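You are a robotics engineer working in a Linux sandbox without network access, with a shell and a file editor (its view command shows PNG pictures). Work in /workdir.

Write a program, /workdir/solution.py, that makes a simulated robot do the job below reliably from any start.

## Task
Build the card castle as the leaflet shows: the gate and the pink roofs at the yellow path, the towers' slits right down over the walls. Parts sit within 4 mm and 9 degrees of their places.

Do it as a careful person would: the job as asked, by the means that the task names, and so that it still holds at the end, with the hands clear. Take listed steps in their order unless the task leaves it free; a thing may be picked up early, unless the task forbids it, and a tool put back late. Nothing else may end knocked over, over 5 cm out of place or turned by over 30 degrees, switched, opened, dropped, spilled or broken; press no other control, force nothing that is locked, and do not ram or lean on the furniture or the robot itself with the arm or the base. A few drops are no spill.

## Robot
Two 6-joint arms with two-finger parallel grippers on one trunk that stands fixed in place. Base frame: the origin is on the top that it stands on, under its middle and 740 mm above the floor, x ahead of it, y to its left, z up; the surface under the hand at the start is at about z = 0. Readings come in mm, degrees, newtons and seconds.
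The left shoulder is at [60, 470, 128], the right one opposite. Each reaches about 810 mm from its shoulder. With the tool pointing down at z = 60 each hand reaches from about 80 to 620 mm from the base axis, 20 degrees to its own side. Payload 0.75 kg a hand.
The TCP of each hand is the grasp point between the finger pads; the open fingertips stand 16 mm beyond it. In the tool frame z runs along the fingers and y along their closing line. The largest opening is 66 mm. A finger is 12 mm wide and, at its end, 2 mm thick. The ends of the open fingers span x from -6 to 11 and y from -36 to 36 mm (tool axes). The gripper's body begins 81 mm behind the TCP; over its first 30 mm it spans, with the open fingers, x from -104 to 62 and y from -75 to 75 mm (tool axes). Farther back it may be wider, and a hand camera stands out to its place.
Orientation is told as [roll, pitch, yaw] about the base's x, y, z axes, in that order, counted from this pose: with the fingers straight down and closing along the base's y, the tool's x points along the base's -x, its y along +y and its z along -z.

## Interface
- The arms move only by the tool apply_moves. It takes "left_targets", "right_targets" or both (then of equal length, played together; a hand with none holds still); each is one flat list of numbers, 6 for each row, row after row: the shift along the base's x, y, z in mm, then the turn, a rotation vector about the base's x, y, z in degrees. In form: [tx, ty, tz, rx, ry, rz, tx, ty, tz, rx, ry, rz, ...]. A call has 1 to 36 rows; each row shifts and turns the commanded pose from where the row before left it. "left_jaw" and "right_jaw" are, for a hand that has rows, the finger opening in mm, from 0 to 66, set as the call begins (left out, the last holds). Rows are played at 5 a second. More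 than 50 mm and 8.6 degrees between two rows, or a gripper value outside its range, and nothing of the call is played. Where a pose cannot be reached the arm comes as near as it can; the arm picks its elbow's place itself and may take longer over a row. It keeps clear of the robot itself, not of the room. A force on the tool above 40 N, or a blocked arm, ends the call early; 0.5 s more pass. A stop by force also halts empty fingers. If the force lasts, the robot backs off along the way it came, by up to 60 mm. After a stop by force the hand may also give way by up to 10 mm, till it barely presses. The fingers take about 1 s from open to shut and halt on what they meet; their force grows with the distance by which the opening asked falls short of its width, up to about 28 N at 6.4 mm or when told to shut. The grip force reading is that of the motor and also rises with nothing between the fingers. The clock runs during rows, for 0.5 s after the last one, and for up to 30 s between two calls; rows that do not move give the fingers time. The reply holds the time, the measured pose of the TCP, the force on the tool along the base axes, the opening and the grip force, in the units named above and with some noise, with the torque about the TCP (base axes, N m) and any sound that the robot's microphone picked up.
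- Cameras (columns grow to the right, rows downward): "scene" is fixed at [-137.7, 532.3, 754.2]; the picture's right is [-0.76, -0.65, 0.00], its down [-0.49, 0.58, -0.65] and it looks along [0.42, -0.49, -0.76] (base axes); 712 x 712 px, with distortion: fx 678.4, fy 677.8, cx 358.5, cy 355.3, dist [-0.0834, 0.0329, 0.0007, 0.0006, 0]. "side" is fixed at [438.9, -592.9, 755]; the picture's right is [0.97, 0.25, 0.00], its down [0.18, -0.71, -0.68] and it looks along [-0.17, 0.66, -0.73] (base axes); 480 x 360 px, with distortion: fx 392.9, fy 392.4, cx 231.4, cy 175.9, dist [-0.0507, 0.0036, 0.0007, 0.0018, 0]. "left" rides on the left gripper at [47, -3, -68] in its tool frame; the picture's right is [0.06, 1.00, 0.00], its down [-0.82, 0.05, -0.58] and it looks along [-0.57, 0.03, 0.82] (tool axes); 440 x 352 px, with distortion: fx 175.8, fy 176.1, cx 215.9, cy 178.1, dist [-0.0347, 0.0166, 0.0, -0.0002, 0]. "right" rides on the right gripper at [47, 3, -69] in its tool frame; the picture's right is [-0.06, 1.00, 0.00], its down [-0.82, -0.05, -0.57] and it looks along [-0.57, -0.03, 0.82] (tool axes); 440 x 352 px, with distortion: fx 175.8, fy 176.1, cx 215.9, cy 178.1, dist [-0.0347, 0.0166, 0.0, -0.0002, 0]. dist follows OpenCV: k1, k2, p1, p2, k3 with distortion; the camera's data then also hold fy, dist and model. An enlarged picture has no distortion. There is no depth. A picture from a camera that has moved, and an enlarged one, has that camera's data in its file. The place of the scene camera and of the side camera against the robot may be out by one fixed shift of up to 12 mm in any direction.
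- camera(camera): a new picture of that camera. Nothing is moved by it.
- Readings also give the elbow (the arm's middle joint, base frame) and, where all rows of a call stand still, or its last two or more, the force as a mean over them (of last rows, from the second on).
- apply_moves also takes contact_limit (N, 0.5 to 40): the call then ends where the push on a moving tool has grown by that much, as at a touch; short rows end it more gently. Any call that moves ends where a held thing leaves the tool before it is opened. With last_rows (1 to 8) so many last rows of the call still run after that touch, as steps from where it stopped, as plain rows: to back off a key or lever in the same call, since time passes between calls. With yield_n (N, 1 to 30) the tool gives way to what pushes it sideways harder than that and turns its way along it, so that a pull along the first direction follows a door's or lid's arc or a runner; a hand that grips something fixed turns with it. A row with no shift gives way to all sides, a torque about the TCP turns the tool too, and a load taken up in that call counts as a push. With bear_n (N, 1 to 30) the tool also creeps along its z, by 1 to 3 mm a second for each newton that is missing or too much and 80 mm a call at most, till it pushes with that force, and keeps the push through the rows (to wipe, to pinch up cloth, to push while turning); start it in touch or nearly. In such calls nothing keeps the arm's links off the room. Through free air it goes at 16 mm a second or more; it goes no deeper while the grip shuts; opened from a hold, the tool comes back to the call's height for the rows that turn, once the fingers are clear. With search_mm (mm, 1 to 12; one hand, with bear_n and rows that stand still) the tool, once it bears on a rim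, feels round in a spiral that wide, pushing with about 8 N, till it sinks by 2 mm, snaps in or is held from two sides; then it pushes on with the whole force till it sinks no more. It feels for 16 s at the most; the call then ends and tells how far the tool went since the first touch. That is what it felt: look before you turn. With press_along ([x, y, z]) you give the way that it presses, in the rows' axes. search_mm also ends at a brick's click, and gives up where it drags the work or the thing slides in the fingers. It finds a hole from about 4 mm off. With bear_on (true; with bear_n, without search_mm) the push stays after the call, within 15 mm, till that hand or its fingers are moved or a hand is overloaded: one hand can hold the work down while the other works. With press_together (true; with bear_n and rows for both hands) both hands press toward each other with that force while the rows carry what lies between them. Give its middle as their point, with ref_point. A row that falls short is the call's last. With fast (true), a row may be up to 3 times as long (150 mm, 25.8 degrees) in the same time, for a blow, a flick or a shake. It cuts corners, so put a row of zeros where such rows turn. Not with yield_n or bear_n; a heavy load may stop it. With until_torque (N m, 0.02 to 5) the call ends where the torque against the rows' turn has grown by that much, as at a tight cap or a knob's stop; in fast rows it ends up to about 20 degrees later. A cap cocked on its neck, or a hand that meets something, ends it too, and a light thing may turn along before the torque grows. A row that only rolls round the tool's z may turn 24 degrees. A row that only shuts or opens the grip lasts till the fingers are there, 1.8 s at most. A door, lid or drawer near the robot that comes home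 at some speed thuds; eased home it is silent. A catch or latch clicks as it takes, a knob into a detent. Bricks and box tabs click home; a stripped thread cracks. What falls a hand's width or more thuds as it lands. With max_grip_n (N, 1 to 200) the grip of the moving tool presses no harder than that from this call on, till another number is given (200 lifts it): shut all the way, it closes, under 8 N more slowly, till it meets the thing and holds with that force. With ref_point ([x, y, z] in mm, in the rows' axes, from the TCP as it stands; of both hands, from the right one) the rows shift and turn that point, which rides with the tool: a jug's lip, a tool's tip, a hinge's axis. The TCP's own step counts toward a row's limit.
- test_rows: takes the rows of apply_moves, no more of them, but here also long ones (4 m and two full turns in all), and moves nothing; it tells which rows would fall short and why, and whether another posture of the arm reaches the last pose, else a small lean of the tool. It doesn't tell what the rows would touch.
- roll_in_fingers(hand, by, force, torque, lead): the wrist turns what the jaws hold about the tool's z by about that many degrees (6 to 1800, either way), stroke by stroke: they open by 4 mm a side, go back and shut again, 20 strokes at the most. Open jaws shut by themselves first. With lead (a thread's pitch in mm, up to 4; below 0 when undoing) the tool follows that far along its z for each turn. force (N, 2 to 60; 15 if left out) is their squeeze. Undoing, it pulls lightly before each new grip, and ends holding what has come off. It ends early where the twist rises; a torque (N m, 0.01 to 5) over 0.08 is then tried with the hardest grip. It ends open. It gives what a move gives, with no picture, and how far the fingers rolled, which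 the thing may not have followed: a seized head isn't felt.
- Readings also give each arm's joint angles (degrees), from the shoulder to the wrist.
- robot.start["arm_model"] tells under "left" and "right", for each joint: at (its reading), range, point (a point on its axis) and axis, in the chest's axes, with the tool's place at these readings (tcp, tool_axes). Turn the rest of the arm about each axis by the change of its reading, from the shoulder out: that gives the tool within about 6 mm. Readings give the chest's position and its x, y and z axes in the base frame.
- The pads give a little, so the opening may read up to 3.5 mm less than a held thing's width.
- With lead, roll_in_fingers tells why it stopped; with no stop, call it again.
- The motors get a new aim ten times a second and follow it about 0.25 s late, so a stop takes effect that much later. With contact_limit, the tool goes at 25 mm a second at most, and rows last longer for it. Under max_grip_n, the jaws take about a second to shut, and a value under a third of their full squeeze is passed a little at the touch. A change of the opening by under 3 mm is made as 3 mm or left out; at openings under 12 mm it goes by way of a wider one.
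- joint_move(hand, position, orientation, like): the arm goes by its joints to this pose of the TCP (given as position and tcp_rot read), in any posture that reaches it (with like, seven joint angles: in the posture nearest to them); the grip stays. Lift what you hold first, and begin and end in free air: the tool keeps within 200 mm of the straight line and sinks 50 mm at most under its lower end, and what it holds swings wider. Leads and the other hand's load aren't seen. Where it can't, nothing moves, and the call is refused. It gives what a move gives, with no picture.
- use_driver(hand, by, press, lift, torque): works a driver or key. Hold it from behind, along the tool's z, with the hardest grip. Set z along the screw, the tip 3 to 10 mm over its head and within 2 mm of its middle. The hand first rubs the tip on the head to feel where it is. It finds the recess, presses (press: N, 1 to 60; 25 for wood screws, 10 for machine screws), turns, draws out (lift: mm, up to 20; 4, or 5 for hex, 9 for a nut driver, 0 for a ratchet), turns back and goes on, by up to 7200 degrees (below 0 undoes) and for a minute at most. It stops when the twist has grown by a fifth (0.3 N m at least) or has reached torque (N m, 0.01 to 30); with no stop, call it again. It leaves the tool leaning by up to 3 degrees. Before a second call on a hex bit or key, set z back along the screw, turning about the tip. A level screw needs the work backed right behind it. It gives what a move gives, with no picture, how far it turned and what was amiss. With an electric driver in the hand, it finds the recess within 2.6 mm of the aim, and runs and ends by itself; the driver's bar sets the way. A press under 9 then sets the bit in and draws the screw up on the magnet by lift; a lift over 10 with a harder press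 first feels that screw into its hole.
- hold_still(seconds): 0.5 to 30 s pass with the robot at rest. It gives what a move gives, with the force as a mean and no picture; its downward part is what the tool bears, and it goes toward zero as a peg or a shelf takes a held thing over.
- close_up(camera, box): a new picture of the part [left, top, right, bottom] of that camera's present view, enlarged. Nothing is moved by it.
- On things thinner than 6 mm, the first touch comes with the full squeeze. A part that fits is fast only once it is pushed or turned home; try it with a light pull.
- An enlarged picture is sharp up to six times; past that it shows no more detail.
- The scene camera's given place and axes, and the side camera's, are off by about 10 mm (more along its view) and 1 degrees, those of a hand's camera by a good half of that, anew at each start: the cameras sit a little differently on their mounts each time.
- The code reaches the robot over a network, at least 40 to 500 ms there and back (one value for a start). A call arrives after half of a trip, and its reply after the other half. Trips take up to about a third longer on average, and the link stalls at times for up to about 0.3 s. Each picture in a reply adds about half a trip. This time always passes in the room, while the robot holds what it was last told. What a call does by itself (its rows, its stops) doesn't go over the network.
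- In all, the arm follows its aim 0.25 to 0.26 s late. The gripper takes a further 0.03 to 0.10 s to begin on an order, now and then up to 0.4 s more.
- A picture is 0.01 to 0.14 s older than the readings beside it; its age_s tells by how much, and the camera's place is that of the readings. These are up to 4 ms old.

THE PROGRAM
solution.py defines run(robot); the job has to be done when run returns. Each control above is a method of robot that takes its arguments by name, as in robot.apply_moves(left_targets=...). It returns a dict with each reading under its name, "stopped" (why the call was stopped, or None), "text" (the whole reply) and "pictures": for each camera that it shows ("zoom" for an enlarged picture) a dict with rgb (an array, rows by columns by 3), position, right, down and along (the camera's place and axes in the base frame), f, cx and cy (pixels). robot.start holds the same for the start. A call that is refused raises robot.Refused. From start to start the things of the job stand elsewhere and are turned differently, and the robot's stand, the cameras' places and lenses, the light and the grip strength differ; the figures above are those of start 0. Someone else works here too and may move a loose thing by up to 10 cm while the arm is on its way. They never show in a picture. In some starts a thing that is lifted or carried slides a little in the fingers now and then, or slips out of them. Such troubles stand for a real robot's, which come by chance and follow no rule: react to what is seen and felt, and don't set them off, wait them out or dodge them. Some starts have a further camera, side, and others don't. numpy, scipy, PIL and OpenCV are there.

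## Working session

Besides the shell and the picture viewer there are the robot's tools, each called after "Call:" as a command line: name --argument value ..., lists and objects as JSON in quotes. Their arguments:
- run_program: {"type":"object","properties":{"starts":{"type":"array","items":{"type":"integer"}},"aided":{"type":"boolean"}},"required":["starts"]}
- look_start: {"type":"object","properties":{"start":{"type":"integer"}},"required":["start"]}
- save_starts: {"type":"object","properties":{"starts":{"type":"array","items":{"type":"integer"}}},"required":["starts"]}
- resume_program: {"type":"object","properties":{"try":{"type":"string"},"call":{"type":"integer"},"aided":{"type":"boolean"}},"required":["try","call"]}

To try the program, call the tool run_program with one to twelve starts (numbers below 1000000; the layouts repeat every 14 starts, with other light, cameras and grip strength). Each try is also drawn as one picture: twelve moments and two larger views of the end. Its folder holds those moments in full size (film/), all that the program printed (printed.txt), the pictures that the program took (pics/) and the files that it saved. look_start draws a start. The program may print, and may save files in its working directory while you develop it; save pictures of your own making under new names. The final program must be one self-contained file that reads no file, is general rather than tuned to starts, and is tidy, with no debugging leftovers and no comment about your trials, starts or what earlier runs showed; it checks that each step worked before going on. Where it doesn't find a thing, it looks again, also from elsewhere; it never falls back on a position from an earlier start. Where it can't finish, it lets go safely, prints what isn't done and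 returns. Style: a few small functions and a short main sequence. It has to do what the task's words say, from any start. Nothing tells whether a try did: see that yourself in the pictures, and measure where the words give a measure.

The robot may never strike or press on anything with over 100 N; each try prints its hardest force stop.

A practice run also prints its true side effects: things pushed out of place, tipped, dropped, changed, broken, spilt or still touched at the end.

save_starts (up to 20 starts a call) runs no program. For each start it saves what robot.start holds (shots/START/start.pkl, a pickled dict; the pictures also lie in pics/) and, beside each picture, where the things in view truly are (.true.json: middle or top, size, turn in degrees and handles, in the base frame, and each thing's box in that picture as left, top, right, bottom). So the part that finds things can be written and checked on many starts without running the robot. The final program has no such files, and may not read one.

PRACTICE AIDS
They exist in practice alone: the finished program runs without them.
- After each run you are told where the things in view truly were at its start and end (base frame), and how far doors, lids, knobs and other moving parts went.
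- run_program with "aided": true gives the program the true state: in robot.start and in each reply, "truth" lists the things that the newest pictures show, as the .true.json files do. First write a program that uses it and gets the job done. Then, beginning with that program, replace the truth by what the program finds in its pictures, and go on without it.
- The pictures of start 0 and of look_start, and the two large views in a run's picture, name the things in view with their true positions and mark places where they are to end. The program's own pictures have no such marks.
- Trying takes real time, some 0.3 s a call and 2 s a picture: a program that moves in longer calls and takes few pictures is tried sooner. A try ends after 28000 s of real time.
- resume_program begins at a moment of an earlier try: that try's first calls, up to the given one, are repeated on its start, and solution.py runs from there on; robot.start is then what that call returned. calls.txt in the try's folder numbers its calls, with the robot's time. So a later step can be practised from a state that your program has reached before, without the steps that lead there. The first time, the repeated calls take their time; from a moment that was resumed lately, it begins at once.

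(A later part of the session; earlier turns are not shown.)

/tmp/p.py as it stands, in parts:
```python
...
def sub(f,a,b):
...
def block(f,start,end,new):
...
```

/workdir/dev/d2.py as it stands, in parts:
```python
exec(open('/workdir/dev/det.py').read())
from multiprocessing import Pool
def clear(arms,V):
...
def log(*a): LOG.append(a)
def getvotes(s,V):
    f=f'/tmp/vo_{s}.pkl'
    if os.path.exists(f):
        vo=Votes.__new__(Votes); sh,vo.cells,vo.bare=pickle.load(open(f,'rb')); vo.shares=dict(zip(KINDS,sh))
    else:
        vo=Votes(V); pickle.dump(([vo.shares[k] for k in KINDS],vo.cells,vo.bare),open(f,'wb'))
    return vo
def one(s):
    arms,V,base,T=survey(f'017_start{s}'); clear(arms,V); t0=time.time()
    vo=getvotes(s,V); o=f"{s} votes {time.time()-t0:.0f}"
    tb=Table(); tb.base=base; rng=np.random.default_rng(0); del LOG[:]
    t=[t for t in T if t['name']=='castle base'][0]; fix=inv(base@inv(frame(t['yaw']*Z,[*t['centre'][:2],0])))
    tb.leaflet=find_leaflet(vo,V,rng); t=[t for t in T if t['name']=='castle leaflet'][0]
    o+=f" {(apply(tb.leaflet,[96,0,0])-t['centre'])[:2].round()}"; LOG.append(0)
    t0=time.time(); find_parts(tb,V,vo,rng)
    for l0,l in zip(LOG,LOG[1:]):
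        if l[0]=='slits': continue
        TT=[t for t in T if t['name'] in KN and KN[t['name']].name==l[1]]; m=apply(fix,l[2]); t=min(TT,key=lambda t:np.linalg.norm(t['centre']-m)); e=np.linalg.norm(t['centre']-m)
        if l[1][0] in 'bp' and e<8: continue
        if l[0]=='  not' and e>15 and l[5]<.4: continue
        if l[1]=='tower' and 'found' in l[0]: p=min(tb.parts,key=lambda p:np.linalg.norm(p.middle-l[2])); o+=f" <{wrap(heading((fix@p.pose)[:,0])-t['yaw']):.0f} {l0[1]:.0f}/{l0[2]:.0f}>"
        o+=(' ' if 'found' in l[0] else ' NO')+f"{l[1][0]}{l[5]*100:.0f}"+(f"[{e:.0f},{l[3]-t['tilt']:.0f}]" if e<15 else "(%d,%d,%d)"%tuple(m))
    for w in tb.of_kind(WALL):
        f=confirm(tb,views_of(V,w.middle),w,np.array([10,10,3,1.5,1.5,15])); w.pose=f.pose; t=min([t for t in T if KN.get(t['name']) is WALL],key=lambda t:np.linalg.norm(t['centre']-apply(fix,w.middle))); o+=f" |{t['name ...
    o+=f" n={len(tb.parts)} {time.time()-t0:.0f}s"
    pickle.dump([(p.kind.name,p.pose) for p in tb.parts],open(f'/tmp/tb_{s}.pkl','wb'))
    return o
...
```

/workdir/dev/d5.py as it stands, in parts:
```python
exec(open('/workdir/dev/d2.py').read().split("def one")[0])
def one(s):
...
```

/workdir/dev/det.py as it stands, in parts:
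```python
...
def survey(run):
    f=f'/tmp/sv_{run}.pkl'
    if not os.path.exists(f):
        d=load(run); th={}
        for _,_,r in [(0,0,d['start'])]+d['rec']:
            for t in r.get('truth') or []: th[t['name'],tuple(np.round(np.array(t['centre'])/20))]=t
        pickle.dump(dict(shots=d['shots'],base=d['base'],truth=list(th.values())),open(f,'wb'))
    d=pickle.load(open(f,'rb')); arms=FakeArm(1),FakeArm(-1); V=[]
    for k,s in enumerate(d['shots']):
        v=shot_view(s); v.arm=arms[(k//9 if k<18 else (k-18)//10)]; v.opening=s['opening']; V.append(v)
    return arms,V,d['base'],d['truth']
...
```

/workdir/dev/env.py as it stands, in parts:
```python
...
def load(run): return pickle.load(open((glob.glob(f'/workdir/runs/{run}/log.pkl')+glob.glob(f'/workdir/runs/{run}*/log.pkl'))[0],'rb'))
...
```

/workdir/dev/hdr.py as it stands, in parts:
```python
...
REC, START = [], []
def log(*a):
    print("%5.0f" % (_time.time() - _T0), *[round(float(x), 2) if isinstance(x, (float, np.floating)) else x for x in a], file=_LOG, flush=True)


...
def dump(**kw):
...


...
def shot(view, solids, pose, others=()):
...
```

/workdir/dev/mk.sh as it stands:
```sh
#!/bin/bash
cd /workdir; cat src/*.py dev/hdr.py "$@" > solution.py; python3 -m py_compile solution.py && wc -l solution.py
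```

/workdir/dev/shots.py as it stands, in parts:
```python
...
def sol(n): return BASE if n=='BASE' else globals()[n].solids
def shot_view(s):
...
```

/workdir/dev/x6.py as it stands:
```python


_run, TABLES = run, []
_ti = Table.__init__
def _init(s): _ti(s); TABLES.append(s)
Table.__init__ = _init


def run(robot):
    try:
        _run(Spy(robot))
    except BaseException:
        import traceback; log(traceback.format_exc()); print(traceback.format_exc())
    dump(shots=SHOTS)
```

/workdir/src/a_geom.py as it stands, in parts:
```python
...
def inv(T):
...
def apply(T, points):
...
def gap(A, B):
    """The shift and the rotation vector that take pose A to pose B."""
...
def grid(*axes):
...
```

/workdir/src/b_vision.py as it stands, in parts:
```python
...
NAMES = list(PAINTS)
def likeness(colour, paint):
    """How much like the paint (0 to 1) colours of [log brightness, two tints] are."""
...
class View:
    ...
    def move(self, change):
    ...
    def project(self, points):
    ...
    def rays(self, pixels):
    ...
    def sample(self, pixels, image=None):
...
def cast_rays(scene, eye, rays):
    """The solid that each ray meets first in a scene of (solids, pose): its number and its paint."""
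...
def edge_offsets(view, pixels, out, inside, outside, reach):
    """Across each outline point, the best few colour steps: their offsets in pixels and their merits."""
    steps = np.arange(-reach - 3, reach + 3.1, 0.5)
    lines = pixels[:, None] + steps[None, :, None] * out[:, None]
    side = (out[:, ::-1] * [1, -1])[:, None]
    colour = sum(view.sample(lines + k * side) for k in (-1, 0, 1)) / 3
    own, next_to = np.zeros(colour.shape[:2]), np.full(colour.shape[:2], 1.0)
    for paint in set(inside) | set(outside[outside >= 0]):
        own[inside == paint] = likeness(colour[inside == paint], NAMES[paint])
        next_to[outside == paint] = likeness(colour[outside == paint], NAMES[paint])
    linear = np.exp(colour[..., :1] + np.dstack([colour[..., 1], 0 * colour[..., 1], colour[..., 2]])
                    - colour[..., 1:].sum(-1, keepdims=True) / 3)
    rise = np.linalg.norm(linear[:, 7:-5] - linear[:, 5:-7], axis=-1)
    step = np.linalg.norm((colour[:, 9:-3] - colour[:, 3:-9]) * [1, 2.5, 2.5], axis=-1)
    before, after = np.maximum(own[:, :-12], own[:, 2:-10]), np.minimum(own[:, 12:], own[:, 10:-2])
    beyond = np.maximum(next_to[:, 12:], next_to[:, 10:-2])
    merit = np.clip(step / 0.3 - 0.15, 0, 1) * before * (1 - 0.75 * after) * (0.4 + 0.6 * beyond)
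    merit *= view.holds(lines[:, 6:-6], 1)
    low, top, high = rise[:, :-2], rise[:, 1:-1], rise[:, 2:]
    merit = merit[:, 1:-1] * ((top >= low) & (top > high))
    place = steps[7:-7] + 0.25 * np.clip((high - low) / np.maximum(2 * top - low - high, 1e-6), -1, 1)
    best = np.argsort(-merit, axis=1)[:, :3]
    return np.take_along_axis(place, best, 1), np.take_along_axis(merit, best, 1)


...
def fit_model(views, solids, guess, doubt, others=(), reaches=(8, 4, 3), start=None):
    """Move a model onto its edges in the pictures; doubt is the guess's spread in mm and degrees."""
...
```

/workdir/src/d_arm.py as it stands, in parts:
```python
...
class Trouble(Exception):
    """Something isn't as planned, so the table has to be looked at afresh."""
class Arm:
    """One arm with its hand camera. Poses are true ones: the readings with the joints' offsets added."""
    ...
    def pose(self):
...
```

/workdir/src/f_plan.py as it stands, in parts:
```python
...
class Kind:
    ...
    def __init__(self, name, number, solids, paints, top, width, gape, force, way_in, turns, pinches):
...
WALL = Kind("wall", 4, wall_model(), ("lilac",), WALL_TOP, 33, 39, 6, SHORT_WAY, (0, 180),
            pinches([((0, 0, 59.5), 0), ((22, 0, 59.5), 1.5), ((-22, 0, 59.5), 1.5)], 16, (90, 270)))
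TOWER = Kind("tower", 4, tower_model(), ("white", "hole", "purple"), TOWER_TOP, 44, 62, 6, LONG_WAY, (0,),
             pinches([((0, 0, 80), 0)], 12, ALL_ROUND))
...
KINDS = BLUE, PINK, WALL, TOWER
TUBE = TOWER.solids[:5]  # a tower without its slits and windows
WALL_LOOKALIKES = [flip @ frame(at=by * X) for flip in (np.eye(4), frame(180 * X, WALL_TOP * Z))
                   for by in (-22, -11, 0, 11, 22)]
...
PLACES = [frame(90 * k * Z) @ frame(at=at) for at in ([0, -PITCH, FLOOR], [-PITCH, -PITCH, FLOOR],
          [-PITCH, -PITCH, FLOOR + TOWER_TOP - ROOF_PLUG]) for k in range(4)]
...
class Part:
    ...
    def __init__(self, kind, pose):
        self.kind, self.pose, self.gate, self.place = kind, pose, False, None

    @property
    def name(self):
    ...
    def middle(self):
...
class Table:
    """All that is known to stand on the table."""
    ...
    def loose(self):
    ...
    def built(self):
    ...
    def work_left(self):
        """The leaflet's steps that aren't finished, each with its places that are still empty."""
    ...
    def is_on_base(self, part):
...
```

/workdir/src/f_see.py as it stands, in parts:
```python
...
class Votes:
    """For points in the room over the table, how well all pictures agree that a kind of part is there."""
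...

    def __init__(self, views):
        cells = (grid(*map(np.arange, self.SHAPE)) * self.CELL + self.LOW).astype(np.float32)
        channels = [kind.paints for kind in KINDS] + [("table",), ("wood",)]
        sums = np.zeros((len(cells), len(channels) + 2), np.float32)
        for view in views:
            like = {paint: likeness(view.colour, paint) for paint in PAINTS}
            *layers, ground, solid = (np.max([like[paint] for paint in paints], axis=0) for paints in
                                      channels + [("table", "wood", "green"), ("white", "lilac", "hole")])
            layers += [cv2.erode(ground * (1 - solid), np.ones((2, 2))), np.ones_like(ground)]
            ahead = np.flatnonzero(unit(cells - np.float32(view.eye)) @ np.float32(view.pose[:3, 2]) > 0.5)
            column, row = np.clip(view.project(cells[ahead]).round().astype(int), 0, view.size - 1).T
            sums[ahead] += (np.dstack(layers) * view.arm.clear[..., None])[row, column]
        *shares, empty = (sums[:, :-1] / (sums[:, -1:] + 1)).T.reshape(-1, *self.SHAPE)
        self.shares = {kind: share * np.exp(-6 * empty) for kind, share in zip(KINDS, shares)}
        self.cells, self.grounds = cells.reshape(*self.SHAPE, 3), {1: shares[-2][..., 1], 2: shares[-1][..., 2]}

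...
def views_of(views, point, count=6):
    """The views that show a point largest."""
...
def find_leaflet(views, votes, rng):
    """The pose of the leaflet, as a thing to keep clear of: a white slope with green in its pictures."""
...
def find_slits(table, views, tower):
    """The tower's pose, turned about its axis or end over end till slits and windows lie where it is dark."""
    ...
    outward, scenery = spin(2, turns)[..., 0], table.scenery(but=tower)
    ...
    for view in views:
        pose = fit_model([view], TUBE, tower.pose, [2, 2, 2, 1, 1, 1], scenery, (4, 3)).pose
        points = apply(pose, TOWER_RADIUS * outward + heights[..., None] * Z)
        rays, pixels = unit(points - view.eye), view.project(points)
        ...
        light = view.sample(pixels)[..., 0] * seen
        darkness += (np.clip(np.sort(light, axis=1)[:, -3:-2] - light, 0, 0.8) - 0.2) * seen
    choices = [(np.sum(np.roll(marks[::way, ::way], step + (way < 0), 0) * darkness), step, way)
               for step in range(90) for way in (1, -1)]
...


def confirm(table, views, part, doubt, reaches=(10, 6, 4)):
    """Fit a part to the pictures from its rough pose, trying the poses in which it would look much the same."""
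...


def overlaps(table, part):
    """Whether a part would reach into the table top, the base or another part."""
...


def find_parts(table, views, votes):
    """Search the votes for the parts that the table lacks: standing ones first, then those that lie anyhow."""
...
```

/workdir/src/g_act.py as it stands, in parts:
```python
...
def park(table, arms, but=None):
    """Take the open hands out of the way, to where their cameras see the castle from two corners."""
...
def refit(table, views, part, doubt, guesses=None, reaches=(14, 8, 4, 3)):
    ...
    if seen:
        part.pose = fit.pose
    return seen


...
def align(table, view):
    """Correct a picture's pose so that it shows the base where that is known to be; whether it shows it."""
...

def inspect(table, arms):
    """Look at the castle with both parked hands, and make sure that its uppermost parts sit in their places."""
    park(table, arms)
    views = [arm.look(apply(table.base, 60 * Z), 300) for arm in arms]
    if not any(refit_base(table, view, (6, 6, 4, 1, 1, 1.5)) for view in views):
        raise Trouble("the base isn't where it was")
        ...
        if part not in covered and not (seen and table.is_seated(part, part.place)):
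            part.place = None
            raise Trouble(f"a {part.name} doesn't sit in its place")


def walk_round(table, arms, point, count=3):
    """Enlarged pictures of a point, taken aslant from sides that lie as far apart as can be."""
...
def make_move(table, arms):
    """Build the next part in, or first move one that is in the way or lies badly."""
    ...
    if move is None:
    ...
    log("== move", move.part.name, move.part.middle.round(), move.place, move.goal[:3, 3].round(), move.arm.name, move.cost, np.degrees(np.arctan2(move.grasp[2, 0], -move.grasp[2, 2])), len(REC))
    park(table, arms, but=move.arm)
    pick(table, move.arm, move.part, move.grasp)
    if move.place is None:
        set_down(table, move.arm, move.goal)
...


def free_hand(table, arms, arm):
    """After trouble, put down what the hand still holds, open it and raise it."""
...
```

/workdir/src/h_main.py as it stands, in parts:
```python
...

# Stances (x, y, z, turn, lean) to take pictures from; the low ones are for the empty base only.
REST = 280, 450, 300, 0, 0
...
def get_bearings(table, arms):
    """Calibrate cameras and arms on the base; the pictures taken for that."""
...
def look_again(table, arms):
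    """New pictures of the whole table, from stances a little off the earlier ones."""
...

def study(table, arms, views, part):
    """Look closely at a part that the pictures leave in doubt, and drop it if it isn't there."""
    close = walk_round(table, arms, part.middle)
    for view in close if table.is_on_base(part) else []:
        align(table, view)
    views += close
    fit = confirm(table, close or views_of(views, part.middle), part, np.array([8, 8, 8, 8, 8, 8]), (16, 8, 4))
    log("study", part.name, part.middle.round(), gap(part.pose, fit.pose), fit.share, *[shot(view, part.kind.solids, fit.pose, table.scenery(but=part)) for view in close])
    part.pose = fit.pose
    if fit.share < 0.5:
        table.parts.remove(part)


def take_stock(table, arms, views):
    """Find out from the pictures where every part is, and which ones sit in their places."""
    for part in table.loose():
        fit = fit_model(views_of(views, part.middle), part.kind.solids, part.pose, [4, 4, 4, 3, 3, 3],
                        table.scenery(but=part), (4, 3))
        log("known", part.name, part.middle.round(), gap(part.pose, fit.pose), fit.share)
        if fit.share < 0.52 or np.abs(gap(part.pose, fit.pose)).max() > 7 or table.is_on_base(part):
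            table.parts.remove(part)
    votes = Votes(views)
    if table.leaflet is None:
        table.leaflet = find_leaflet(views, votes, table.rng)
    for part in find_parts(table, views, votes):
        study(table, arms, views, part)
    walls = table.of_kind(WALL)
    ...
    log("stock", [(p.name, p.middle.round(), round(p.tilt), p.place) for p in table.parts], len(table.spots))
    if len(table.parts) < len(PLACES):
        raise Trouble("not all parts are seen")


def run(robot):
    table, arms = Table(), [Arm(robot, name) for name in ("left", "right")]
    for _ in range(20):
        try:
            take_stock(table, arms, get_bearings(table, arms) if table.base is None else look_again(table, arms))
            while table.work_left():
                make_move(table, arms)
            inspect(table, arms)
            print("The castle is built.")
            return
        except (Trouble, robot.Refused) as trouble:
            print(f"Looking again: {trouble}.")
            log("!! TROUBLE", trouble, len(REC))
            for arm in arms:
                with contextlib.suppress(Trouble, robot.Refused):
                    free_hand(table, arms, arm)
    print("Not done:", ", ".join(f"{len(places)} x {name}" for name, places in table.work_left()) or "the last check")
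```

Call:
run_program --starts '[6,13]' --aided true

```text
start 6: the program ran to its end; ended at 2607 s after 1208 calls; force stops 0; side effects: none; picture: runs/018_start6/film.png
truly, at the start (base frame, mm): castle base middle [166.0, 26.0, 10.0], turned -90.0 degrees; gate wall middle [74.0, 264.0, 38.0], turned -90.0 degrees; slit tower middle [217.0, 312.0, 54.0], turned 156.0 degrees; pink tower roof middle [20.0, -148.0, 39.0], turned -84.0 degrees; castle wall middle [119.0, 264.0, 38.0], turned -90.0 degrees; slit tower middle [209.0, 192.0, 54.0], turned -135.0 degrees; pink tower roof middle [140.0, -248.0, 39.0], turned 82.0 degrees; castle wall middle [164.0, 264.0, 38.0], turned -90.0 degrees; slit tower middle [258.0, -146.0, 54.0], turned 157.0 degrees; blue tower roof middle [16.0, -285.0, 36.0], turned 112.0 degrees; castle wall middle [29.0, 265.0, 38.0], turned -90.0 degrees; slit tower middle [256.0, -259.0, 54.0], turned -142.0 degrees; blue tower roof middle [153.0, -163.0, 39.0], turned 82.0 degrees; tower board middle [147.0, -205.0, 3.0], turned -98.0 degrees; coin chute middle [330.0, -645.0, 46.0], turned 180.0 degrees; wall board middle [144.0, 264.0, 10.0], turned -90.0 degrees
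truly, at the end (base frame, mm): castle base middle [166.0, 26.0, 10.0], turned -90.0 degrees; gate wall middle [101.0, 27.0, 44.0], turned -90.0 degrees; slit tower middle [217.0, 312.0, 54.0], turned 156.0 degrees; pink tower roof middle [20.0, -148.0, 39.0], turned -84.0 degrees; castle wall middle [167.0, 90.0, 44.0], turned 0.0 degrees; slit tower middle [209.0, 192.0, 54.0], turned -135.0 degrees; pink tower roof middle [140.0, -248.0, 39.0], turned 82.0 degrees; castle wall middle [235.0, 25.0, 44.0], turned -90.0 degrees; slit tower middle [258.0, -146.0, 54.0], turned 157.0 degrees; blue tower roof middle [16.0, -285.0, 36.0], turned 112.0 degrees; castle wall middle [29.0, 265.0, 38.0], turned -90.0 degrees; slit tower middle [256.0, -259.0, 54.0], turned -142.0 degrees; blue tower roof middle [153.0, -163.0, 39.0], turned 82.0 degrees; coin chute middle [330.0, -645.0, 46.0], turned 180.0 degrees; wall board middle [144.0, 264.0, 10.0], turned -90.0 degrees; tower board middle [147.0, -205.0, 3.0], turned -98.0 degrees
Looking again: a wall doesn't sit in its place.
Looking again: not all parts are seen.
Looking again: not all parts are seen.
Looking again: not all parts are seen.
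Looking again: not all parts are seen.
Looking again: not all parts are seen.
Looking again: not all parts are seen.
Looking again: not all parts are seen.
Looking again: not all parts are seen.
Looking again: not all parts are seen.
Looking again: not all parts are seen.
Looking again: not all parts are seen.
Looking again: not all parts are seen.
Looking again: not all parts are seen.
Looking again: not all parts are seen.
Looking again: not all parts are seen.
Looking again: not all parts are seen.
Looking again: not all parts are seen.
Looking again: not all parts are seen.
Looking again: not all parts are seen.
Not done: 2 x wall, 4 x tower, 2 x blue roof, 2 x pink roof

start 13: the program ran to its end; ended at 2397 s after 1234 calls; force stops 0; side effects: none; picture: runs/018_start13/film.png
truly, at the start (base frame, mm): castle base middle [184.0, -36.0, 10.0], turned -91.0 degrees; gate wall middle [56.0, 208.0, 38.0], turned -92.0 degrees; slit tower middle [219.0, 276.0, 54.0], turned 19.0 degrees; pink tower roof middle [22.0, -195.0, 39.0], turned -159.0 degrees; castle wall middle [101.0, 206.0, 38.0], turned -92.0 degrees; slit tower middle [360.0, 99.0, 22.0], turned 29.0 degrees; pink tower roof middle [134.0, -275.0, 39.0], turned 173.0 degrees; castle wall middle [146.0, 204.0, 38.0], turned -92.0 degrees; slit tower middle [212.0, -214.0, 54.0], turned -17.0 degrees; blue tower roof middle [3.0, -309.0, 39.0], turned -45.0 degrees; castle wall middle [11.0, 210.0, 38.0], turned -92.0 degrees; slit tower middle [255.0, -325.0, 54.0], turned 166.0 degrees; blue tower roof middle [134.0, -193.0, 39.0], turned -53.0 degrees; coin chute middle [330.0, -695.0, 46.0], turned 180.0 degrees; tower board middle [135.0, -256.0, 3.0], turned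 -88.0 degrees; castle leaflet middle [509.0, -66.0, 133.0], turned -84.0 degrees
truly, at the end (base frame, mm): castle base middle [184.0, -36.0, 10.0], turned -91.0 degrees; gate wall middle [120.0, -35.0, 44.0], turned -91.0 degrees; slit tower middle [219.0, 276.0, 54.0], turned 19.0 degrees; pink tower roof middle [22.0, -195.0, 39.0], turned -159.0 degrees; castle wall middle [249.0, -36.0, 44.0], turned -91.0 degrees; slit tower middle [360.0, 99.0, 22.0], turned 29.0 degrees; pink tower roof middle [134.0, -275.0, 39.0], turned 173.0 degrees; castle wall middle [186.0, 29.0, 44.0], turned -1.0 degrees; slit tower middle [212.0, -214.0, 54.0], turned -17.0 degrees; blue tower roof middle [3.0, -309.0, 39.0], turned -45.0 degrees; castle wall middle [183.0, -97.0, 44.0], turned -1.0 degrees; slit tower middle [255.0, -325.0, 54.0], turned 166.0 degrees; blue tower roof middle [134.0, -193.0, 39.0], turned -53.0 degrees; coin chute middle [330.0, -695.0, 46.0], turned 180.0 degrees; tower board middle [135.0, -256.0, 3.0], turned -88.0 degrees; wall board middle [126.0, 205.0, 10.0], turned -92.0 degrees
Looking again: not all parts are seen.
Looking again: a wall doesn't sit in its place.
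Looking again: not all parts are seen.
Looking again: not all parts are seen.
Looking again: not all parts are seen.
Looking again: not all parts are seen.
Looking again: not all parts are seen.
Looking again: not all parts are seen.
Looking again: not all parts are seen.
Looking again: not all parts are seen.
Looking again: not all parts are seen.
Looking again: not all parts are seen.
Looking again: not all parts are seen.
Looking again: not all parts are seen.
Looking again: not all parts are seen.
Looking again: not all parts are seen.
Looking again: not all parts are seen.
Looking again: not all parts are seen.
Looking again: not all parts are seen.
Looking again: not all parts are seen.
Not done: 1 x wall, 4 x tower, 2 x blue roof, 2 x pink roof
```

```bash
cd /workdir; grep -n "TROUBLE" runs/018_start6/log.txt | head -3; awk '/TROUBLE/{n++} n<2' runs/018_start6/log.txt | grep -vE "insert|base \[|refit|offset" | cut -c1-190 | tail -50; awk '/TROUBLE/{n++} n<1' runs/018_start6/log.txt | tail -12 | cut -c1-190
```

```text
145:  179 !! TROUBLE a wall doesn't sit in its place 256
172:  217 !! TROUBLE not all parts are seen 304
198:  255 !! TROUBLE not all parts are seen 354
   89 slits 50.18 6.57 89 1
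   89 study tower [ 254. -145.   54.] [ 0.62  1.01  0.96  0.69 -0.63 -1.57] 0.7 #3 #4 #5
   94 slits 72.44 13.16 89 1
   94 study tower [202. 193.  55.] [ 0.56 -0.74  0.56  0.3   0.02 -0.58] 0.59 #6 #7 #8
  101 slits 62.15 12.62 0 1
  102 study tower [209. 313.  55.] [ 1.52 -0.01  0.38  0.24 -0.25 -1.25] 0.69 #9 #10 #11
  102 doors [np.float64(0.045375943183898926), np.float64(0.05839359760284424), np.float64(0.70093834400177), np.float64(-0.029068470001220703)]
  102 stock [('blue roof', array([ 149., -161.,   41.]), 2, None), ('blue roof', array([  13., -286.,   37.]), 17, None), ('pink roof', array([ 136., -247.,   41.]), 2, None), ('pink roof', 
  102 costs [(array([ 66., 264.]), [np.float64(0.4)])]
  102 == move gate [ 66. 264.  40.] 0 [96. 26. 12.] left 0.35 -35.0 119
  108 gripped 32.6 6.2 [ 0.53 -0.14  1.42 -0.3  -0.15  0.03]
  126    built gate 0 [-0.74 -0.01  0.16  0.12 -0.19  0.03] ([101.0, 27.0, 44.0], -90.0, 0)
  126 costs [(array([112., 264.]), [np.float64(2.9), np.float64(0.0), np.float64(0.0)]), (array([ 21., 264.]), [np.float64(2.6), np.float64(0.2), np.float64(0.1)]), (array([156., 265.]), [30
  126 == move wall [112. 264.  42.] 3 [161.  90.  14.] left 0.02 -25.0 157
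  132 gripped 32.6 6.5 [ 0.21  0.48  0.91  0.04 -0.14 -0.36]
  158    built wall 3 [-0.25  0.39  0.25 -0.1   0.3   0.15] ([167.0, 90.0, 44.0], 0.0, 0)
  158    built gate 0 [-0.68 -0.01  0.17  0.13 -0.28  0.01] ([101.0, 27.0, 44.0], -90.0, 0)
  158 costs [(array([ 21., 264.]), [np.float64(2.5), np.float64(0.2)]), (array([156., 265.]), [30, np.float64(0.3)])]
  158 == move wall [156. 265.  41.] 2 [226.  25.  14.] left 0.3 -10.0 215
  163 gripped 32.6 4.6 [ 0.16  0.06  2.55  0.   -0.27 -0.12]
  179    built wall 3 [-0.17  0.44  0.33 -0.2   0.38  0.03] ([167.0, 90.0, 44.0], 0.0, 0)
  179    built gate 0 [-0.66  0.1   0.25  0.09 -0.31 -0.  ] ([101.0, 27.0, 44.0], -90.0, 0)
  179    built wall 2 [  -0.3    -0.47    0.4     0.18    0.52 -179.88] ([235.0, 25.0, 44.0], -90.0, 9)
  179 !! TROUBLE a wall doesn't sit in its place 256
  206 base again [-0.01  1.88 -1.86  0.08  0.11 -0.05] 0.87
  206 known blue roof [ 149. -161.   41.] [-0.5   0.07 -0.27  1.23  0.4  -0.08] 0.88
  206 known blue roof [  13. -286.   37.] [ 0.47  0.13  0.32 -0.36  0.38  0.13] 0.81
  206 known pink roof [ 136. -247.   41.] [-0.33 -0.16 -0.72 -0.33  1.39 -0.06] 0.88
  206 known pink roof [  17. -148.   40.] [-0.12  0.06  0.22  0.36 -0.11  0.02] 0.92
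  206 known wall [ 21. 264.  38.] [-0.14  0.05  1.43  0.51  0.7   0.19] 0.73
  206 known wall [225.  25.  46.] [-0.83 -0.62 -0.37  0.24 -0.14  0.12] 0.2
  206 known tower [ 253. -258.   55.] [-0.2  -0.32  0.12 -0.39  0.08  0.61] 0.89
  206 known tower [ 254. -145.   55.] [-1.53 -0.55 -0.96 -0.3   0.79  0.5 ] 0.82
  206 known tower [203. 192.  55.] [-0.88  0.21 -0.89 -0.47  0.23  0.26] 0.76
  206 known tower [210. 313.  55.] [-1.49 -0.51 -0.51 -0.33  0.22  1.31] 0.91
  210   not wall [ 11. 265.  36.] 0 0 0.34 55
  211   not wall [ -2. 294.  36.] 0 0 0.01 2
  211   not wall [87. 42. 35.] 0 0 0.17 12
  211   not wall [83. 32. 35.] 0 0 0.15 12
  212   not wall [  9. 254.  27.] 20 0 0.06 2
  212   not wall [ 10. 271.  11.] 51 0 0.41 31
  213   not wall [ 39. 257.  80.] 24 0 0.2 39
  213   not wall [64. 26. 25.] 39 0 0.04 2
  214   not wall [ -1. 262.   2.] 136 0 0.23 5
  214   not wall [182.  67.  75.] 21 0 0.09 32
  215   not wall [ -7. 282.  19.] 41 0 0.02 5
  215   not wall [ 48. 256.  92.] 59 0 0.22 30
  215   not wall [179.  77.  65.] 7 0 0.23 76
  216   not wall [131.  13.  99.] 100 0 0.31 31
  217 stock [('blue roof', array([ 149., -161.,   41.]), 2, None), ('blue roof', array([  13., -286.,   37.]), 17, None), ('pink roof', array([ 136., -247.,   41.]), 2, None), ('pink roof', 
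  176 base [-0.08 -0.09  0.26 -0.    0.05 -0.02] 0.98 276 #82
  176 refit wall [ 0.41 -0.04  0.04 -0.02 -0.39  0.03] 0.9 [115] #83
  176   insert 0 [ 0.47 -0.3  -0.41  0.12  0.33 -0.12] 32.6
  179 base [-0.09 -1.51  0.58 -0.28 -0.39 -0.04] 0.86 367 #84
  179 base [ 0.02  0.02  0.02 -0.01 -0.02  0.  ] 0.86 369 #85
  179 base [-1.05  2.72 -0.48  0.28 -0.11 -0.08] 0.87 377 #86
  179 refit wall [ 0.05 -0.08  0.08  0.08  0.1  -0.12] 0.75 [220, 109, 75] #87 #88
  179    built wall 3 [-0.17  0.44  0.33 -0.2   0.38  0.03] ([167.0, 90.0, 44.0], 0.0, 0)
  179 refit gate [ 0.11 -0.02  0.08 -0.03  0.04 -0.01] 0.79 [190, 49, 90] #89 #90
  179    built gate 0 [-0.66  0.1   0.25  0.09 -0.31 -0.  ] ([101.0, 27.0, 44.0], -90.0, 0)
  179 refit wall [ -0.14  -0.24  -0.21  13.11   0.82 179.45] 0.23 [8, 63, 10] #91 #92
  179    built wall 2 [  -0.3    -0.47    0.4     0.18    0.52 -179.88] ([235.0, 25.0, 44.0], -90.0, 9)
```

```bash
cd /workdir; python3 dev/shots.py 018_start6 "[91,92,83]" 1.1; awk '/TROUBLE/{n++} n<2' runs/018_start13/log.txt | grep -vE "insert|base \[|offset|known|stock" | cut -c1-150 | grep -B28 -m1 TROUBLE;  grep -B9 -m1 "sit in" runs/018_start13/log.txt | cut -c1-150
```

```text
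   63   found pink roof [  19. -196.   40.] 1 0 0.77 283
   63   found pink roof [ 129. -276.   40.] 3 0 0.92 255
   64   found wall [107. 205.  42.] 2 0 0.73 289
   64   found wall [152. 201.  43.] 2 0 0.81 227
   65   found wall [ 16. 210.  39.] 1 0 0.66 313
   65   found wall [ 61. 208.  38.] 0 0 0.62 241
   66 slits 23.16 21.48 24 1
   66   found tower [ 208. -219.   54.] 0 0 0.8 335
   66 slits 31.51 7.83 75 1
   66   found tower [ 249. -331.   53.] 0 0 0.83 255
   67 slits 27.24 5.79 13 1
   67   found tower [226. 272.  52.] 1 0 0.8 335
   67   not tower [352. 113.  58.] 5 0 0.17 69
   68   not tower [376.  76.  58.] 10 0 0.2 102
   68   not tower [221. -42.  55.] 3 0 0.07 33
   69 slits 39.87 27.8 69 1
   69   not tower [421. 105.  47.] 5 0 0.25 110
   69 slits 101.03 85.98 85 -1
   69   found tower [363.  92.  22.] 89 0 0.81 498
   78 slits 43.6 5.72 66 1
   78 study tower [ 208. -219.   54.] [  0.74  -1.04   1.94  -0.79   0.51 -88.67] 0.71 #0 #1 #2
   83 slits 64.46 10.24 89 1
   83 study tower [ 249. -331.   53.] [-0.74  0.06  1.49  0.24  0.25 -2.01] 0.83 #3 #4 #5
   89 slits 37.88 15.6 89 1
   90 study tower [226. 272.  52.] [ 1.32  0.31  1.5   0.26 -0.09  0.07] 0.68 #6 #7 #8
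   96 slits 55.09 54.04 1 1
   96 study tower [363.  92.  22.] [ 0.46  0.71 -2.04 -0.75 -0.33 -0.4 ] 0.48 #9 #10 #11
   96 doors [np.float64(0.04146134853363037), np.float64(0.048906564712524414), np.float64(0.024409174919128418), np.float64(0.7039820551872253)]
   96 !! TROUBLE not all parts are seen 118
  209   insert 0 [-0.08  2.06 -3.48  0.65 -0.44 -0.1 ] 32.5
  210 base [-0.03  0.28  0.11  0.   -0.03 -0.01] 0.91 261 #104
  210 refit wall [ 0.13 -0.04  0.14 -0.04 -0.07 -0.04] 0.87 [116] #105
  210   insert 0 [ 0.44 -0.99 -0.48 -0.1  -0.19 -0.07] 32.5
  212 base [ 0.72 -0.23  1.28 -0.27 -0.42 -0.04] 0.8 343 #106
  212 base [ 0.04  0.07  0.06  0.   -0.03  0.01] 0.8 344 #107
  212 base [-1.35 -0.84  0.28  0.78 -0.38  0.26] 0.78 318 #108
  212 refit wall [   1.05   -0.85   -0.57   -0.73   -1.74 -179.87] 0.45 [126, 47, 66] #109 #110
  212    built wall 2 [  -0.97   -0.49    0.48   -0.15   -0.3  -179.93] ([249.0, -36.0, 44.0], -91.0, 0)
  212 !! TROUBLE a wall doesn't sit in its place 332
```

View /tmp/a.png

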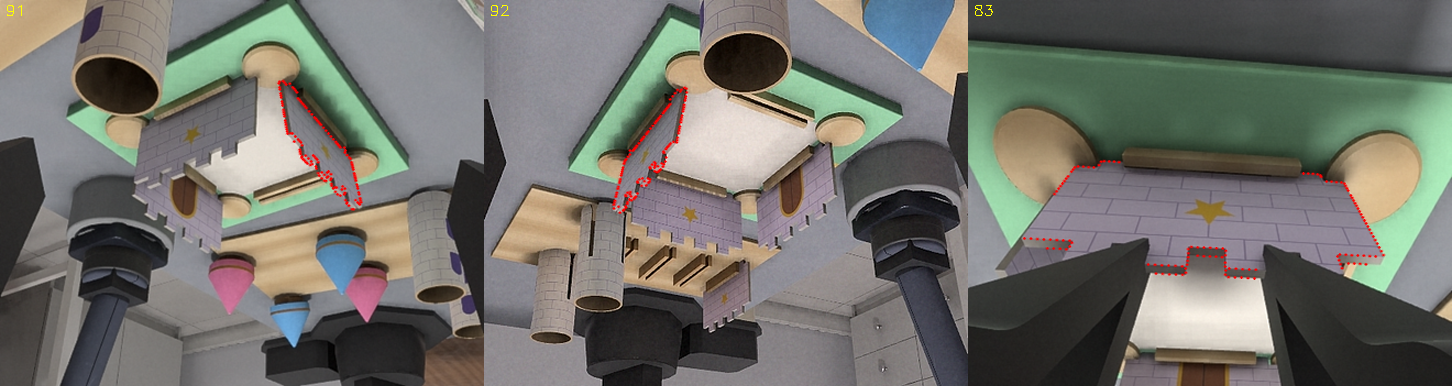

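```bash
cd /workdir; cat > dev/c4.py <<'E'
exec(open('/workdir/dev/shots.py').read().split("if __name__")[0])
for run,ks in eval(sys.argv[1]).items():
  S=load(run)['shots']
  for k in ks:
    s=S[k]; v=shot_view(s); n,T=s['items'][0]; K=globals()[n]; oth=[(sol(a),b) for a,b in s['others']]
    px=grid(np.arange(5,435,3),np.arange(5,345,3)); pa=[cast_rays([(K.solids,T)]+oth+v.hand,v.eye,v.rays(px+o)) for o in([0,0],[2,0],[-2,0],[0,2],[0,-2])]
    ok=np.all([q[1]==pa[0][1] for q in pa],0)&(pa[0][0]>=0)&(pa[0][0]<len(K.solids))
    for p in set(pa[0][1][ok]):
        C=v.sample(px[ok&(pa[0][1]==p)])
        if len(C)>20: print(run,k,NAMES[p],len(C),*[np.percentile(C[:,i],[20,50,80]) for i in range(3)],np.percentile(likeness(C,NAMES[p]),[25,50]),s['cast'])
E
python3 dev/c4.py "{'018_start6':[87,88,89,90,91,92,83],'018_start13':[109,110,9,10,11]}"; python3 dev/shots.py 018_start13 "[109,110,9,10,11,0]" 1
```

```text
018_start6 87 lilac 587 [4.68 4.76 4.81] [0.01 0.03 0.05] [0.03 0.06 0.08] [0.06 0.12] [ 0.   -0.02]
018_start6 88 lilac 403 [4.89 4.97 5.02] [0.08 0.09 0.1 ] [0.11 0.12 0.13] [0.57 0.66] [ 0.02 -0.01]
018_start6 89 lilac 292 [4.26 4.95 5.06] [0.06 0.07 0.34] [-0.24  0.09  0.1 ] [0.   0.33] [ 0.   -0.02]
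018_start6 90 lilac 365 [4.41 4.95 5.08] [0.08 0.09 0.22] [-0.22  0.1   0.12] [0.07 0.63] [ 0.02 -0.01]
018_start6 91 lilac 241 [4.75 4.89 4.96] [-0.    0.01  0.02] [0.04 0.05 0.07] [0.03 0.04] [ 0.   -0.02]
018_start6 92 lilac 200 [4.72 4.88 4.96] [-0.    0.01  0.02] [0.03 0.05 0.06] [0.02 0.04] [ 0.02 -0.01]
018_start6 83 rim 63 [4.37 4.51 4.89] [0.04 0.04 0.05] [-0.04 -0.03 -0.02] [0.99 1.  ] [ 0.   -0.02]
018_start6 83 lilac 2171 [4.84 4.96 5.02] [0.05 0.06 0.07] [0.1  0.11 0.12] [0.29 0.35] [ 0.   -0.02]
018_start13 109 lilac 228 [4.73 4.89 4.95] [-0.    0.01  0.02] [0.05 0.07 0.09] [0.03 0.05] [ 0.02 -0.  ]
018_start13 110 lilac 352 [4.76 4.9  4.97] [-0.01  0.    0.02] [0.06 0.08 0.09] [0.02 0.04] [ 0.01 -0.  ]
018_start13 9 hole 212 [3.53 3.71 4.26] [0.15 0.18 0.22] [-0.29 -0.23 -0.19] [0.63 0.88] [ 0.02 -0.  ]
018_start13 9 white 2360 [4.55 5.15 5.35] [0.02 0.03 0.04] [-0.03 -0.    0.01] [0.85 0.97] [ 0.02 -0.  ]
018_start13 10 hole 397 [3.04 3.47 3.84] [0.16 0.19 0.23] [-0.3  -0.25 -0.19] [0.71 0.9 ] [ 0.02 -0.  ]
018_start13 10 white 2116 [5.01 5.25 5.39] [0.02 0.03 0.04] [-0.01 -0.    0.02] [0.91 0.98] [ 0.02 -0.  ]
018_start13 11 hole 987 [3.33 3.53 3.81] [0.16 0.18 0.21] [-0.28 -0.25 -0.22] [0.88 0.95] [ 0.01 -0.  ]
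018_start13 11 white 1517 [5.47 5.55 5.57] [-0.01  0.01  0.03] [-0.    0.    0.01] [0.88 0.9 ] [ 0.01 -0.  ]
```

View /tmp/a.png

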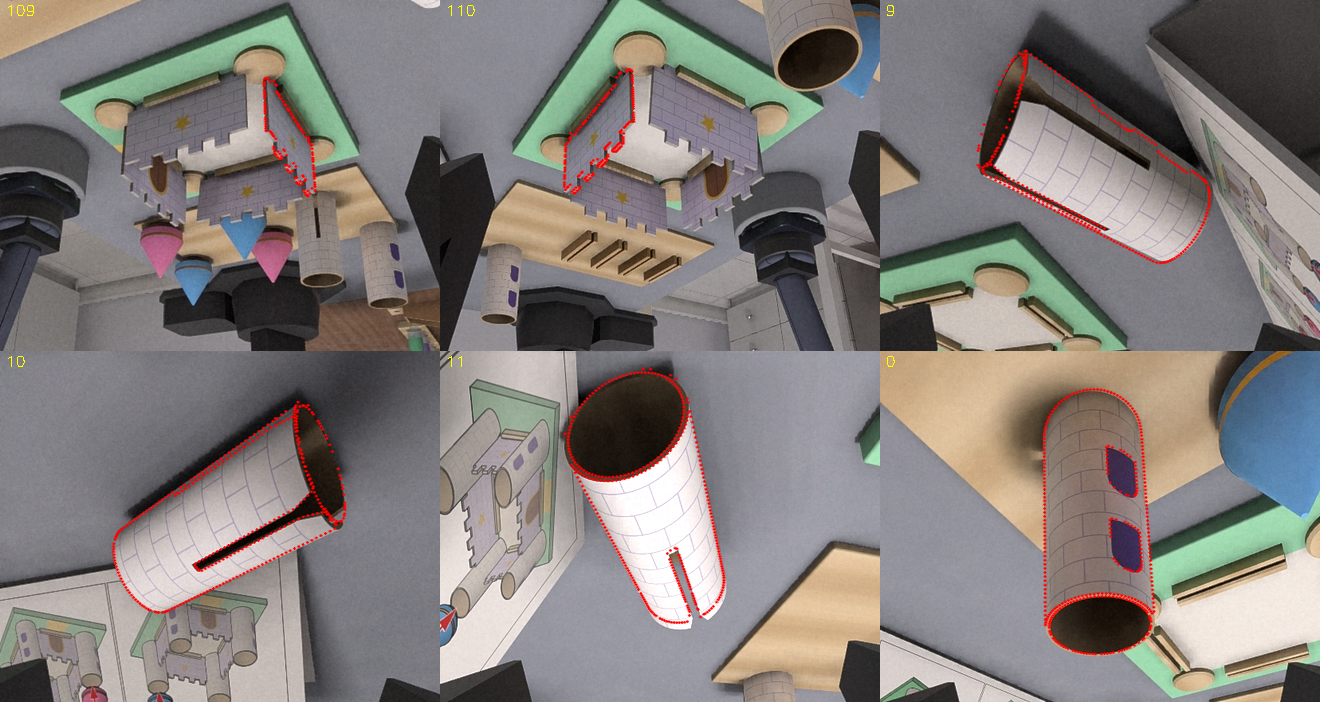

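```bash
cd /workdir; cat > /tmp/q.py <<'E'
exec(open('/tmp/p.py').read())
sub('src/b_vision.py','''        own[inside == paint] = likeness(colour[inside == paint], NAMES[paint])
        next_to[outside == paint] = likeness(colour[outside == paint], NAMES[paint])
''','''        for like, lines_of in ((own, inside == paint), (next_to, outside == paint)):
            like[lines_of] = likeness(colour[lines_of], NAMES[paint])
            if NAMES[paint] == "lilac":  # green light off the base turns it grey
                like[lines_of] = np.maximum(like[lines_of], 0.55 * likeness(colour[lines_of], "table"))
''')
sub('src/f_see.py','''    def __init__(self, views):
''','''    def __init__(self, views, known):
''')
sub('src/f_see.py','''            sums[ahead] += (np.dstack(layers) * view.arm.clear[..., None])[row, column]
''','''            telling = view.arm.clear.copy()
            for part in known:
                corners = apply(part.pose, part.kind.coarse)
                if ((corners - view.eye) @ view.pose[:3, 2]).min() > 20:
                    cv2.fillConvexPoly(telling, cv2.convexHull(view.project(corners).round().astype(np.int32)), 0)
            sums[ahead] += (np.dstack(layers) * telling[..., None])[row, column]
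''')
sub('src/f_see.py','''        pose = fit_model([view], TUBE, tower.pose, [2, 2, 2, 1, 1, 1], scenery, (4, 3)).pose
''','''        pose = fit_model([view], TUBE, tower.pose, [2, 2, 2, 1, 1, 1], scenery, (4, 3)).pose
''')
sub('src/f_see.py','''        darkness += (np.clip(np.sort(light, axis=1)[:, -3:-2] - light, 0, 0.8) - 0.2) * seen
''','''        dark = np.clip(np.sort(light, axis=1)[:, -3:-2] - light, 0, 0.8) * seen
        darkness += (np.max([0.8 * np.roll(dark, 1, 0), dark, 0.8 * np.roll(dark, -1, 0)], axis=0) - 0.25) * seen
''')
block('src/f_see.py','def confirm','def overlaps','''def confirm(table, views, part, doubt):
    """Fit a part to the pictures from its rough pose, trying the poses in which it would look much the same."""
    kind, scenery, rough = part.kind, table.scenery(but=part), TUBE if part.kind is TOWER else part.kind.solids
    fit = fit_model(views, rough, part.pose, doubt, scenery, (16, 8, 4) if views and views[0].close else (10, 6, 4))
    for view in views:
        if view.close:  # it shows more than the arm knows of its own pose
            view.move(fit.pose @ inv(fit_model([view], rough, fit.pose, [2, 2, 2, 0.5, 0.5, 0.5], scenery).pose))
    part.pose = fit.pose
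    if fit.share > 0.25 and kind is TOWER:
        part.pose = find_slits(table, views, part)
    for _ in range(2 if fit.share > 0.25 and kind is WALL else 0):
        part.pose = max((fit_model(views, kind.solids, part.pose @ change, doubt / 2, scenery, (4,))
                         for change in WALL_LOOKALIKES[:5 if part.tilt < 20 else None]),
                        key=lambda fit: fit.count * fit.share).pose
    fit = fit_model(views, kind.solids, part.pose, doubt, scenery, (6, 4, 3))
    part.pose = fit.pose
    return fit


''')
sub('src/f_see.py','''                part.pose = fit.pose
                good''','''                good''')
block('src/h_main.py','def study','    if table.leaflet is None','''def study(table, arms, views, part):
    """Look closely at a part that the pictures leave in doubt, and drop it if it isn't there."""
    close = walk_round(table, arms, part.middle)
    for view in close if table.is_on_base(part) else []:
        align(table, view)
    views += close
    before = part.pose  # dev
    fit = confirm(table, close or views_of(views, part.middle), part, np.array([8, 8, 8, 8, 8, 8]))
    log("study", part.name, part.middle.round(), gap(before, fit.pose), fit.share, *[shot(view, part.kind.solids, fit.pose, table.scenery(but=part)) for view in close])
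    if fit.share < 0.45:
        table.parts.remove(part)


def take_stock(table, arms, views):
    """Find out from the pictures where every part is, and which ones sit in their places."""
    doubtful = []
    for part in table.loose():
        fit = fit_model(views_of(views, part.middle), part.kind.solids, part.pose, [4, 4, 4, 3, 3, 3],
                        table.scenery(but=part), (4, 3))
        log("known", part.name, part.middle.round(), gap(part.pose, fit.pose), fit.share)
        if fit.share < 0.45 or np.abs(gap(part.pose, fit.pose)).max() > 10:
            table.parts.remove(part)
        elif fit.share < 0.6 or part.suspect:
            doubtful.append(part)
    votes = Votes(views, table.parts)
''')
sub('src/h_main.py','''    for part in find_parts(table, views, votes):
''','''    for part in doubtful + find_parts(table, views, votes):
''')
sub('src/h_main.py','''    if fit.share < 0.45:
        table.parts.remove(part)


def take''','''    part.suspect = False
    if fit.share < 0.45:
        table.parts.remove(part)


def take''')
sub('src/f_plan.py','''        self.kind, self.pose, self.gate, self.place = kind, pose, False, None
''','''        self.kind, self.pose, self.gate, self.place = kind, pose, False, None
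        self.suspect = False  # whether trouble may have moved it
''')
sub('src/g_act.py','''            part.place = None
            raise''','''            part.place, part.suspect = None, True
            raise''')
sub('src/g_act.py','''    park(table, arms, but=move.arm)
''','''    park(table, arms, but=move.arm)
    move.part.suspect = True
''')
sub('src/g_act.py','''        inspect(table, arms)


def free''','''        inspect(table, arms)
    move.part.suspect = False


def free''')
block('src/h_main.py','''    if len(table.parts) < len(PLACES):''',None,'''

def run(robot):
    table, arms = Table(), [Arm(robot, name) for name in ("left", "right")]
    troubles = []  # for each, how many parts had been built in
    while troubles.count(len(table.built())) < PATIENCE:
        try:
            take_stock(table, arms, get_bearings(table, arms) if table.base is None else look_again(table, arms))
            if len(table.parts) < len(PLACES) and len(troubles) < 2:
                raise Trouble("not all parts are seen")
            while table.work_left():
                make_move(table, arms)
            inspect(table, arms)
            print("The castle is built.")
            return
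        except (Trouble, robot.Refused) as trouble:
            print(f"Looking again: {trouble}.")
            log("!! TROUBLE", trouble, len(REC))
            troubles.append(len(table.built()))
            for arm in arms:
                with contextlib.suppress(Trouble, robot.Refused):
                    free_hand(table, arms, arm)
    print("Not done:", ", ".join(f"{len(places)} x {name}" for name, places in table.work_left()) or "the last check")
''')
sub('src/h_main.py','''# Stances (x''','''PATIENCE = 7  # how many troubles to bear at one stage of the castle

# Stances (x''')
sub('dev/x6.py','_run, TABLES','PATIENCE = 2\n_run, TABLES')
sub('dev/hdr.py','''*[round(float(x), 2) if isinstance(x, (float, np.floating)) else x for x in a], file''','''*[str(round(float(x), 2) if isinstance(x, (float, np.floating)) else x).replace("np.float64", "").replace("array", "") for x in a], file''')
sub('dev/d2.py',"vo=Votes(V); pickle.dump(([vo.shares[k] for k in KINDS],vo.cells,vo.bare)","vo=Votes(V,[]); pickle.dump(([vo.shares[k] for k in KINDS],vo.cells,vo.grounds)")
sub('dev/d2.py',"vo.cells,vo.bare=","vo.cells,vo.grounds=")
sub('dev/d2.py',"find_leaflet(vo,V,rng)","find_leaflet(V,vo,rng)")
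sub('dev/d2.py',"find_parts(tb,V,vo,rng)","find_parts(tb,V,vo)")
sub('dev/det.py',"v.opening=s['opening'];","v.opening=s['opening']; v.close=False;")
E
python3 /tmp/q.py; rm /tmp/vo_*; OMP_NUM_THREADS=1 python3 dev/d2.py [0,2,4,11,12,13]; dev/mk.sh dev/x6.py
```

```text
0 votes 9 [ 1. -2.] w61[5,2] w64[4,0] w72[4,1] w69[3,0] <-1 19/4> t74[2,0] <0 51/7> t79[2,0] <-0 45/17> t86[3,0] NOt53(-96,-74,47) <-1 75/63> t71[2,0] |c0.05/0.58[5] |g0.66/0.64[4] |c0.03/0.70[4] |c0.04/0.77[3] n=12 15s
2 votes 6 [5. 8.] w60[3,1] w74[1,1] w63[3,4] NOw41[12,0] NOw35[11,0] NOw45(40,211,55) NOw48(39,185,41) NOw45(42,231,56) NOw41(-16,256,30) <91 19/17> t78[4,0] <-0 68/18> t84[1,1] <1 136/29> t97[3,-1] <0 114/82> t72[1,0] |c0.02/0.61[3] |c0.06/0.73[2] |c0.05/0.72[2] n=11 20s
4 votes 9 [3. 3.] w74[4,1] w75[4,3] w43[6,1] NOw60[1,0] NOw40(18,262,25) NOw46(44,254,76) NOw45(45,251,75) NOw36[7,134] NOw55(5,283,49) NOw33[13,29] <-2 21/-2> t71[1,0] <-4 33/4> t74[1,0] <-1 12/2> t75[1,0] <91 53/42> t73[2,0] |c0.04/0.73[5] |c0.06/0.75[5] |c0.04/0.58[1] n=11 24s
11 votes 7 [-1.  1.] w81[1,1] w64[5,2] w66[3,3] w71[1,1] <-1 47/11> t91[0,0] <-0 36/6> t78[2,0] <90 52/38> t82[1,0] <-4 9/1> t85[0,1] |c0.04/0.83[1] |c0.04/0.67[5] |c0.06/0.76[4] |g0.72/0.70[2] n=12 10s
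12 votes 8 [-4. -2.] w69[2,2] w52[1,3] w59[1,1] w80[3,2] <0 30/20> t81[1,1] <89 82/60> t81[0,0] <3 99/74> t92[1,-1] <-0 41/12> t82[2,0] |c0.05/0.69[3] |c0.05/0.59[2] |g0.70/0.56[1] |c0.04/0.83[3] n=12 14s
13 votes 8 [ -0. -13.] w73[6,2] w75[3,1] w66[1,3] w68[1,1] <-0 16/11> t88[1,0] <-0 28/2> t85[1,0] <-1 28/6> t79[3,1] <180 101/79> t76[2,0] |c0.06/0.72[6] |c0.03/0.75[3] |c0.06/0.71[3] |g0.71/0.67[0] n=12 14s
1611 solution.py
```

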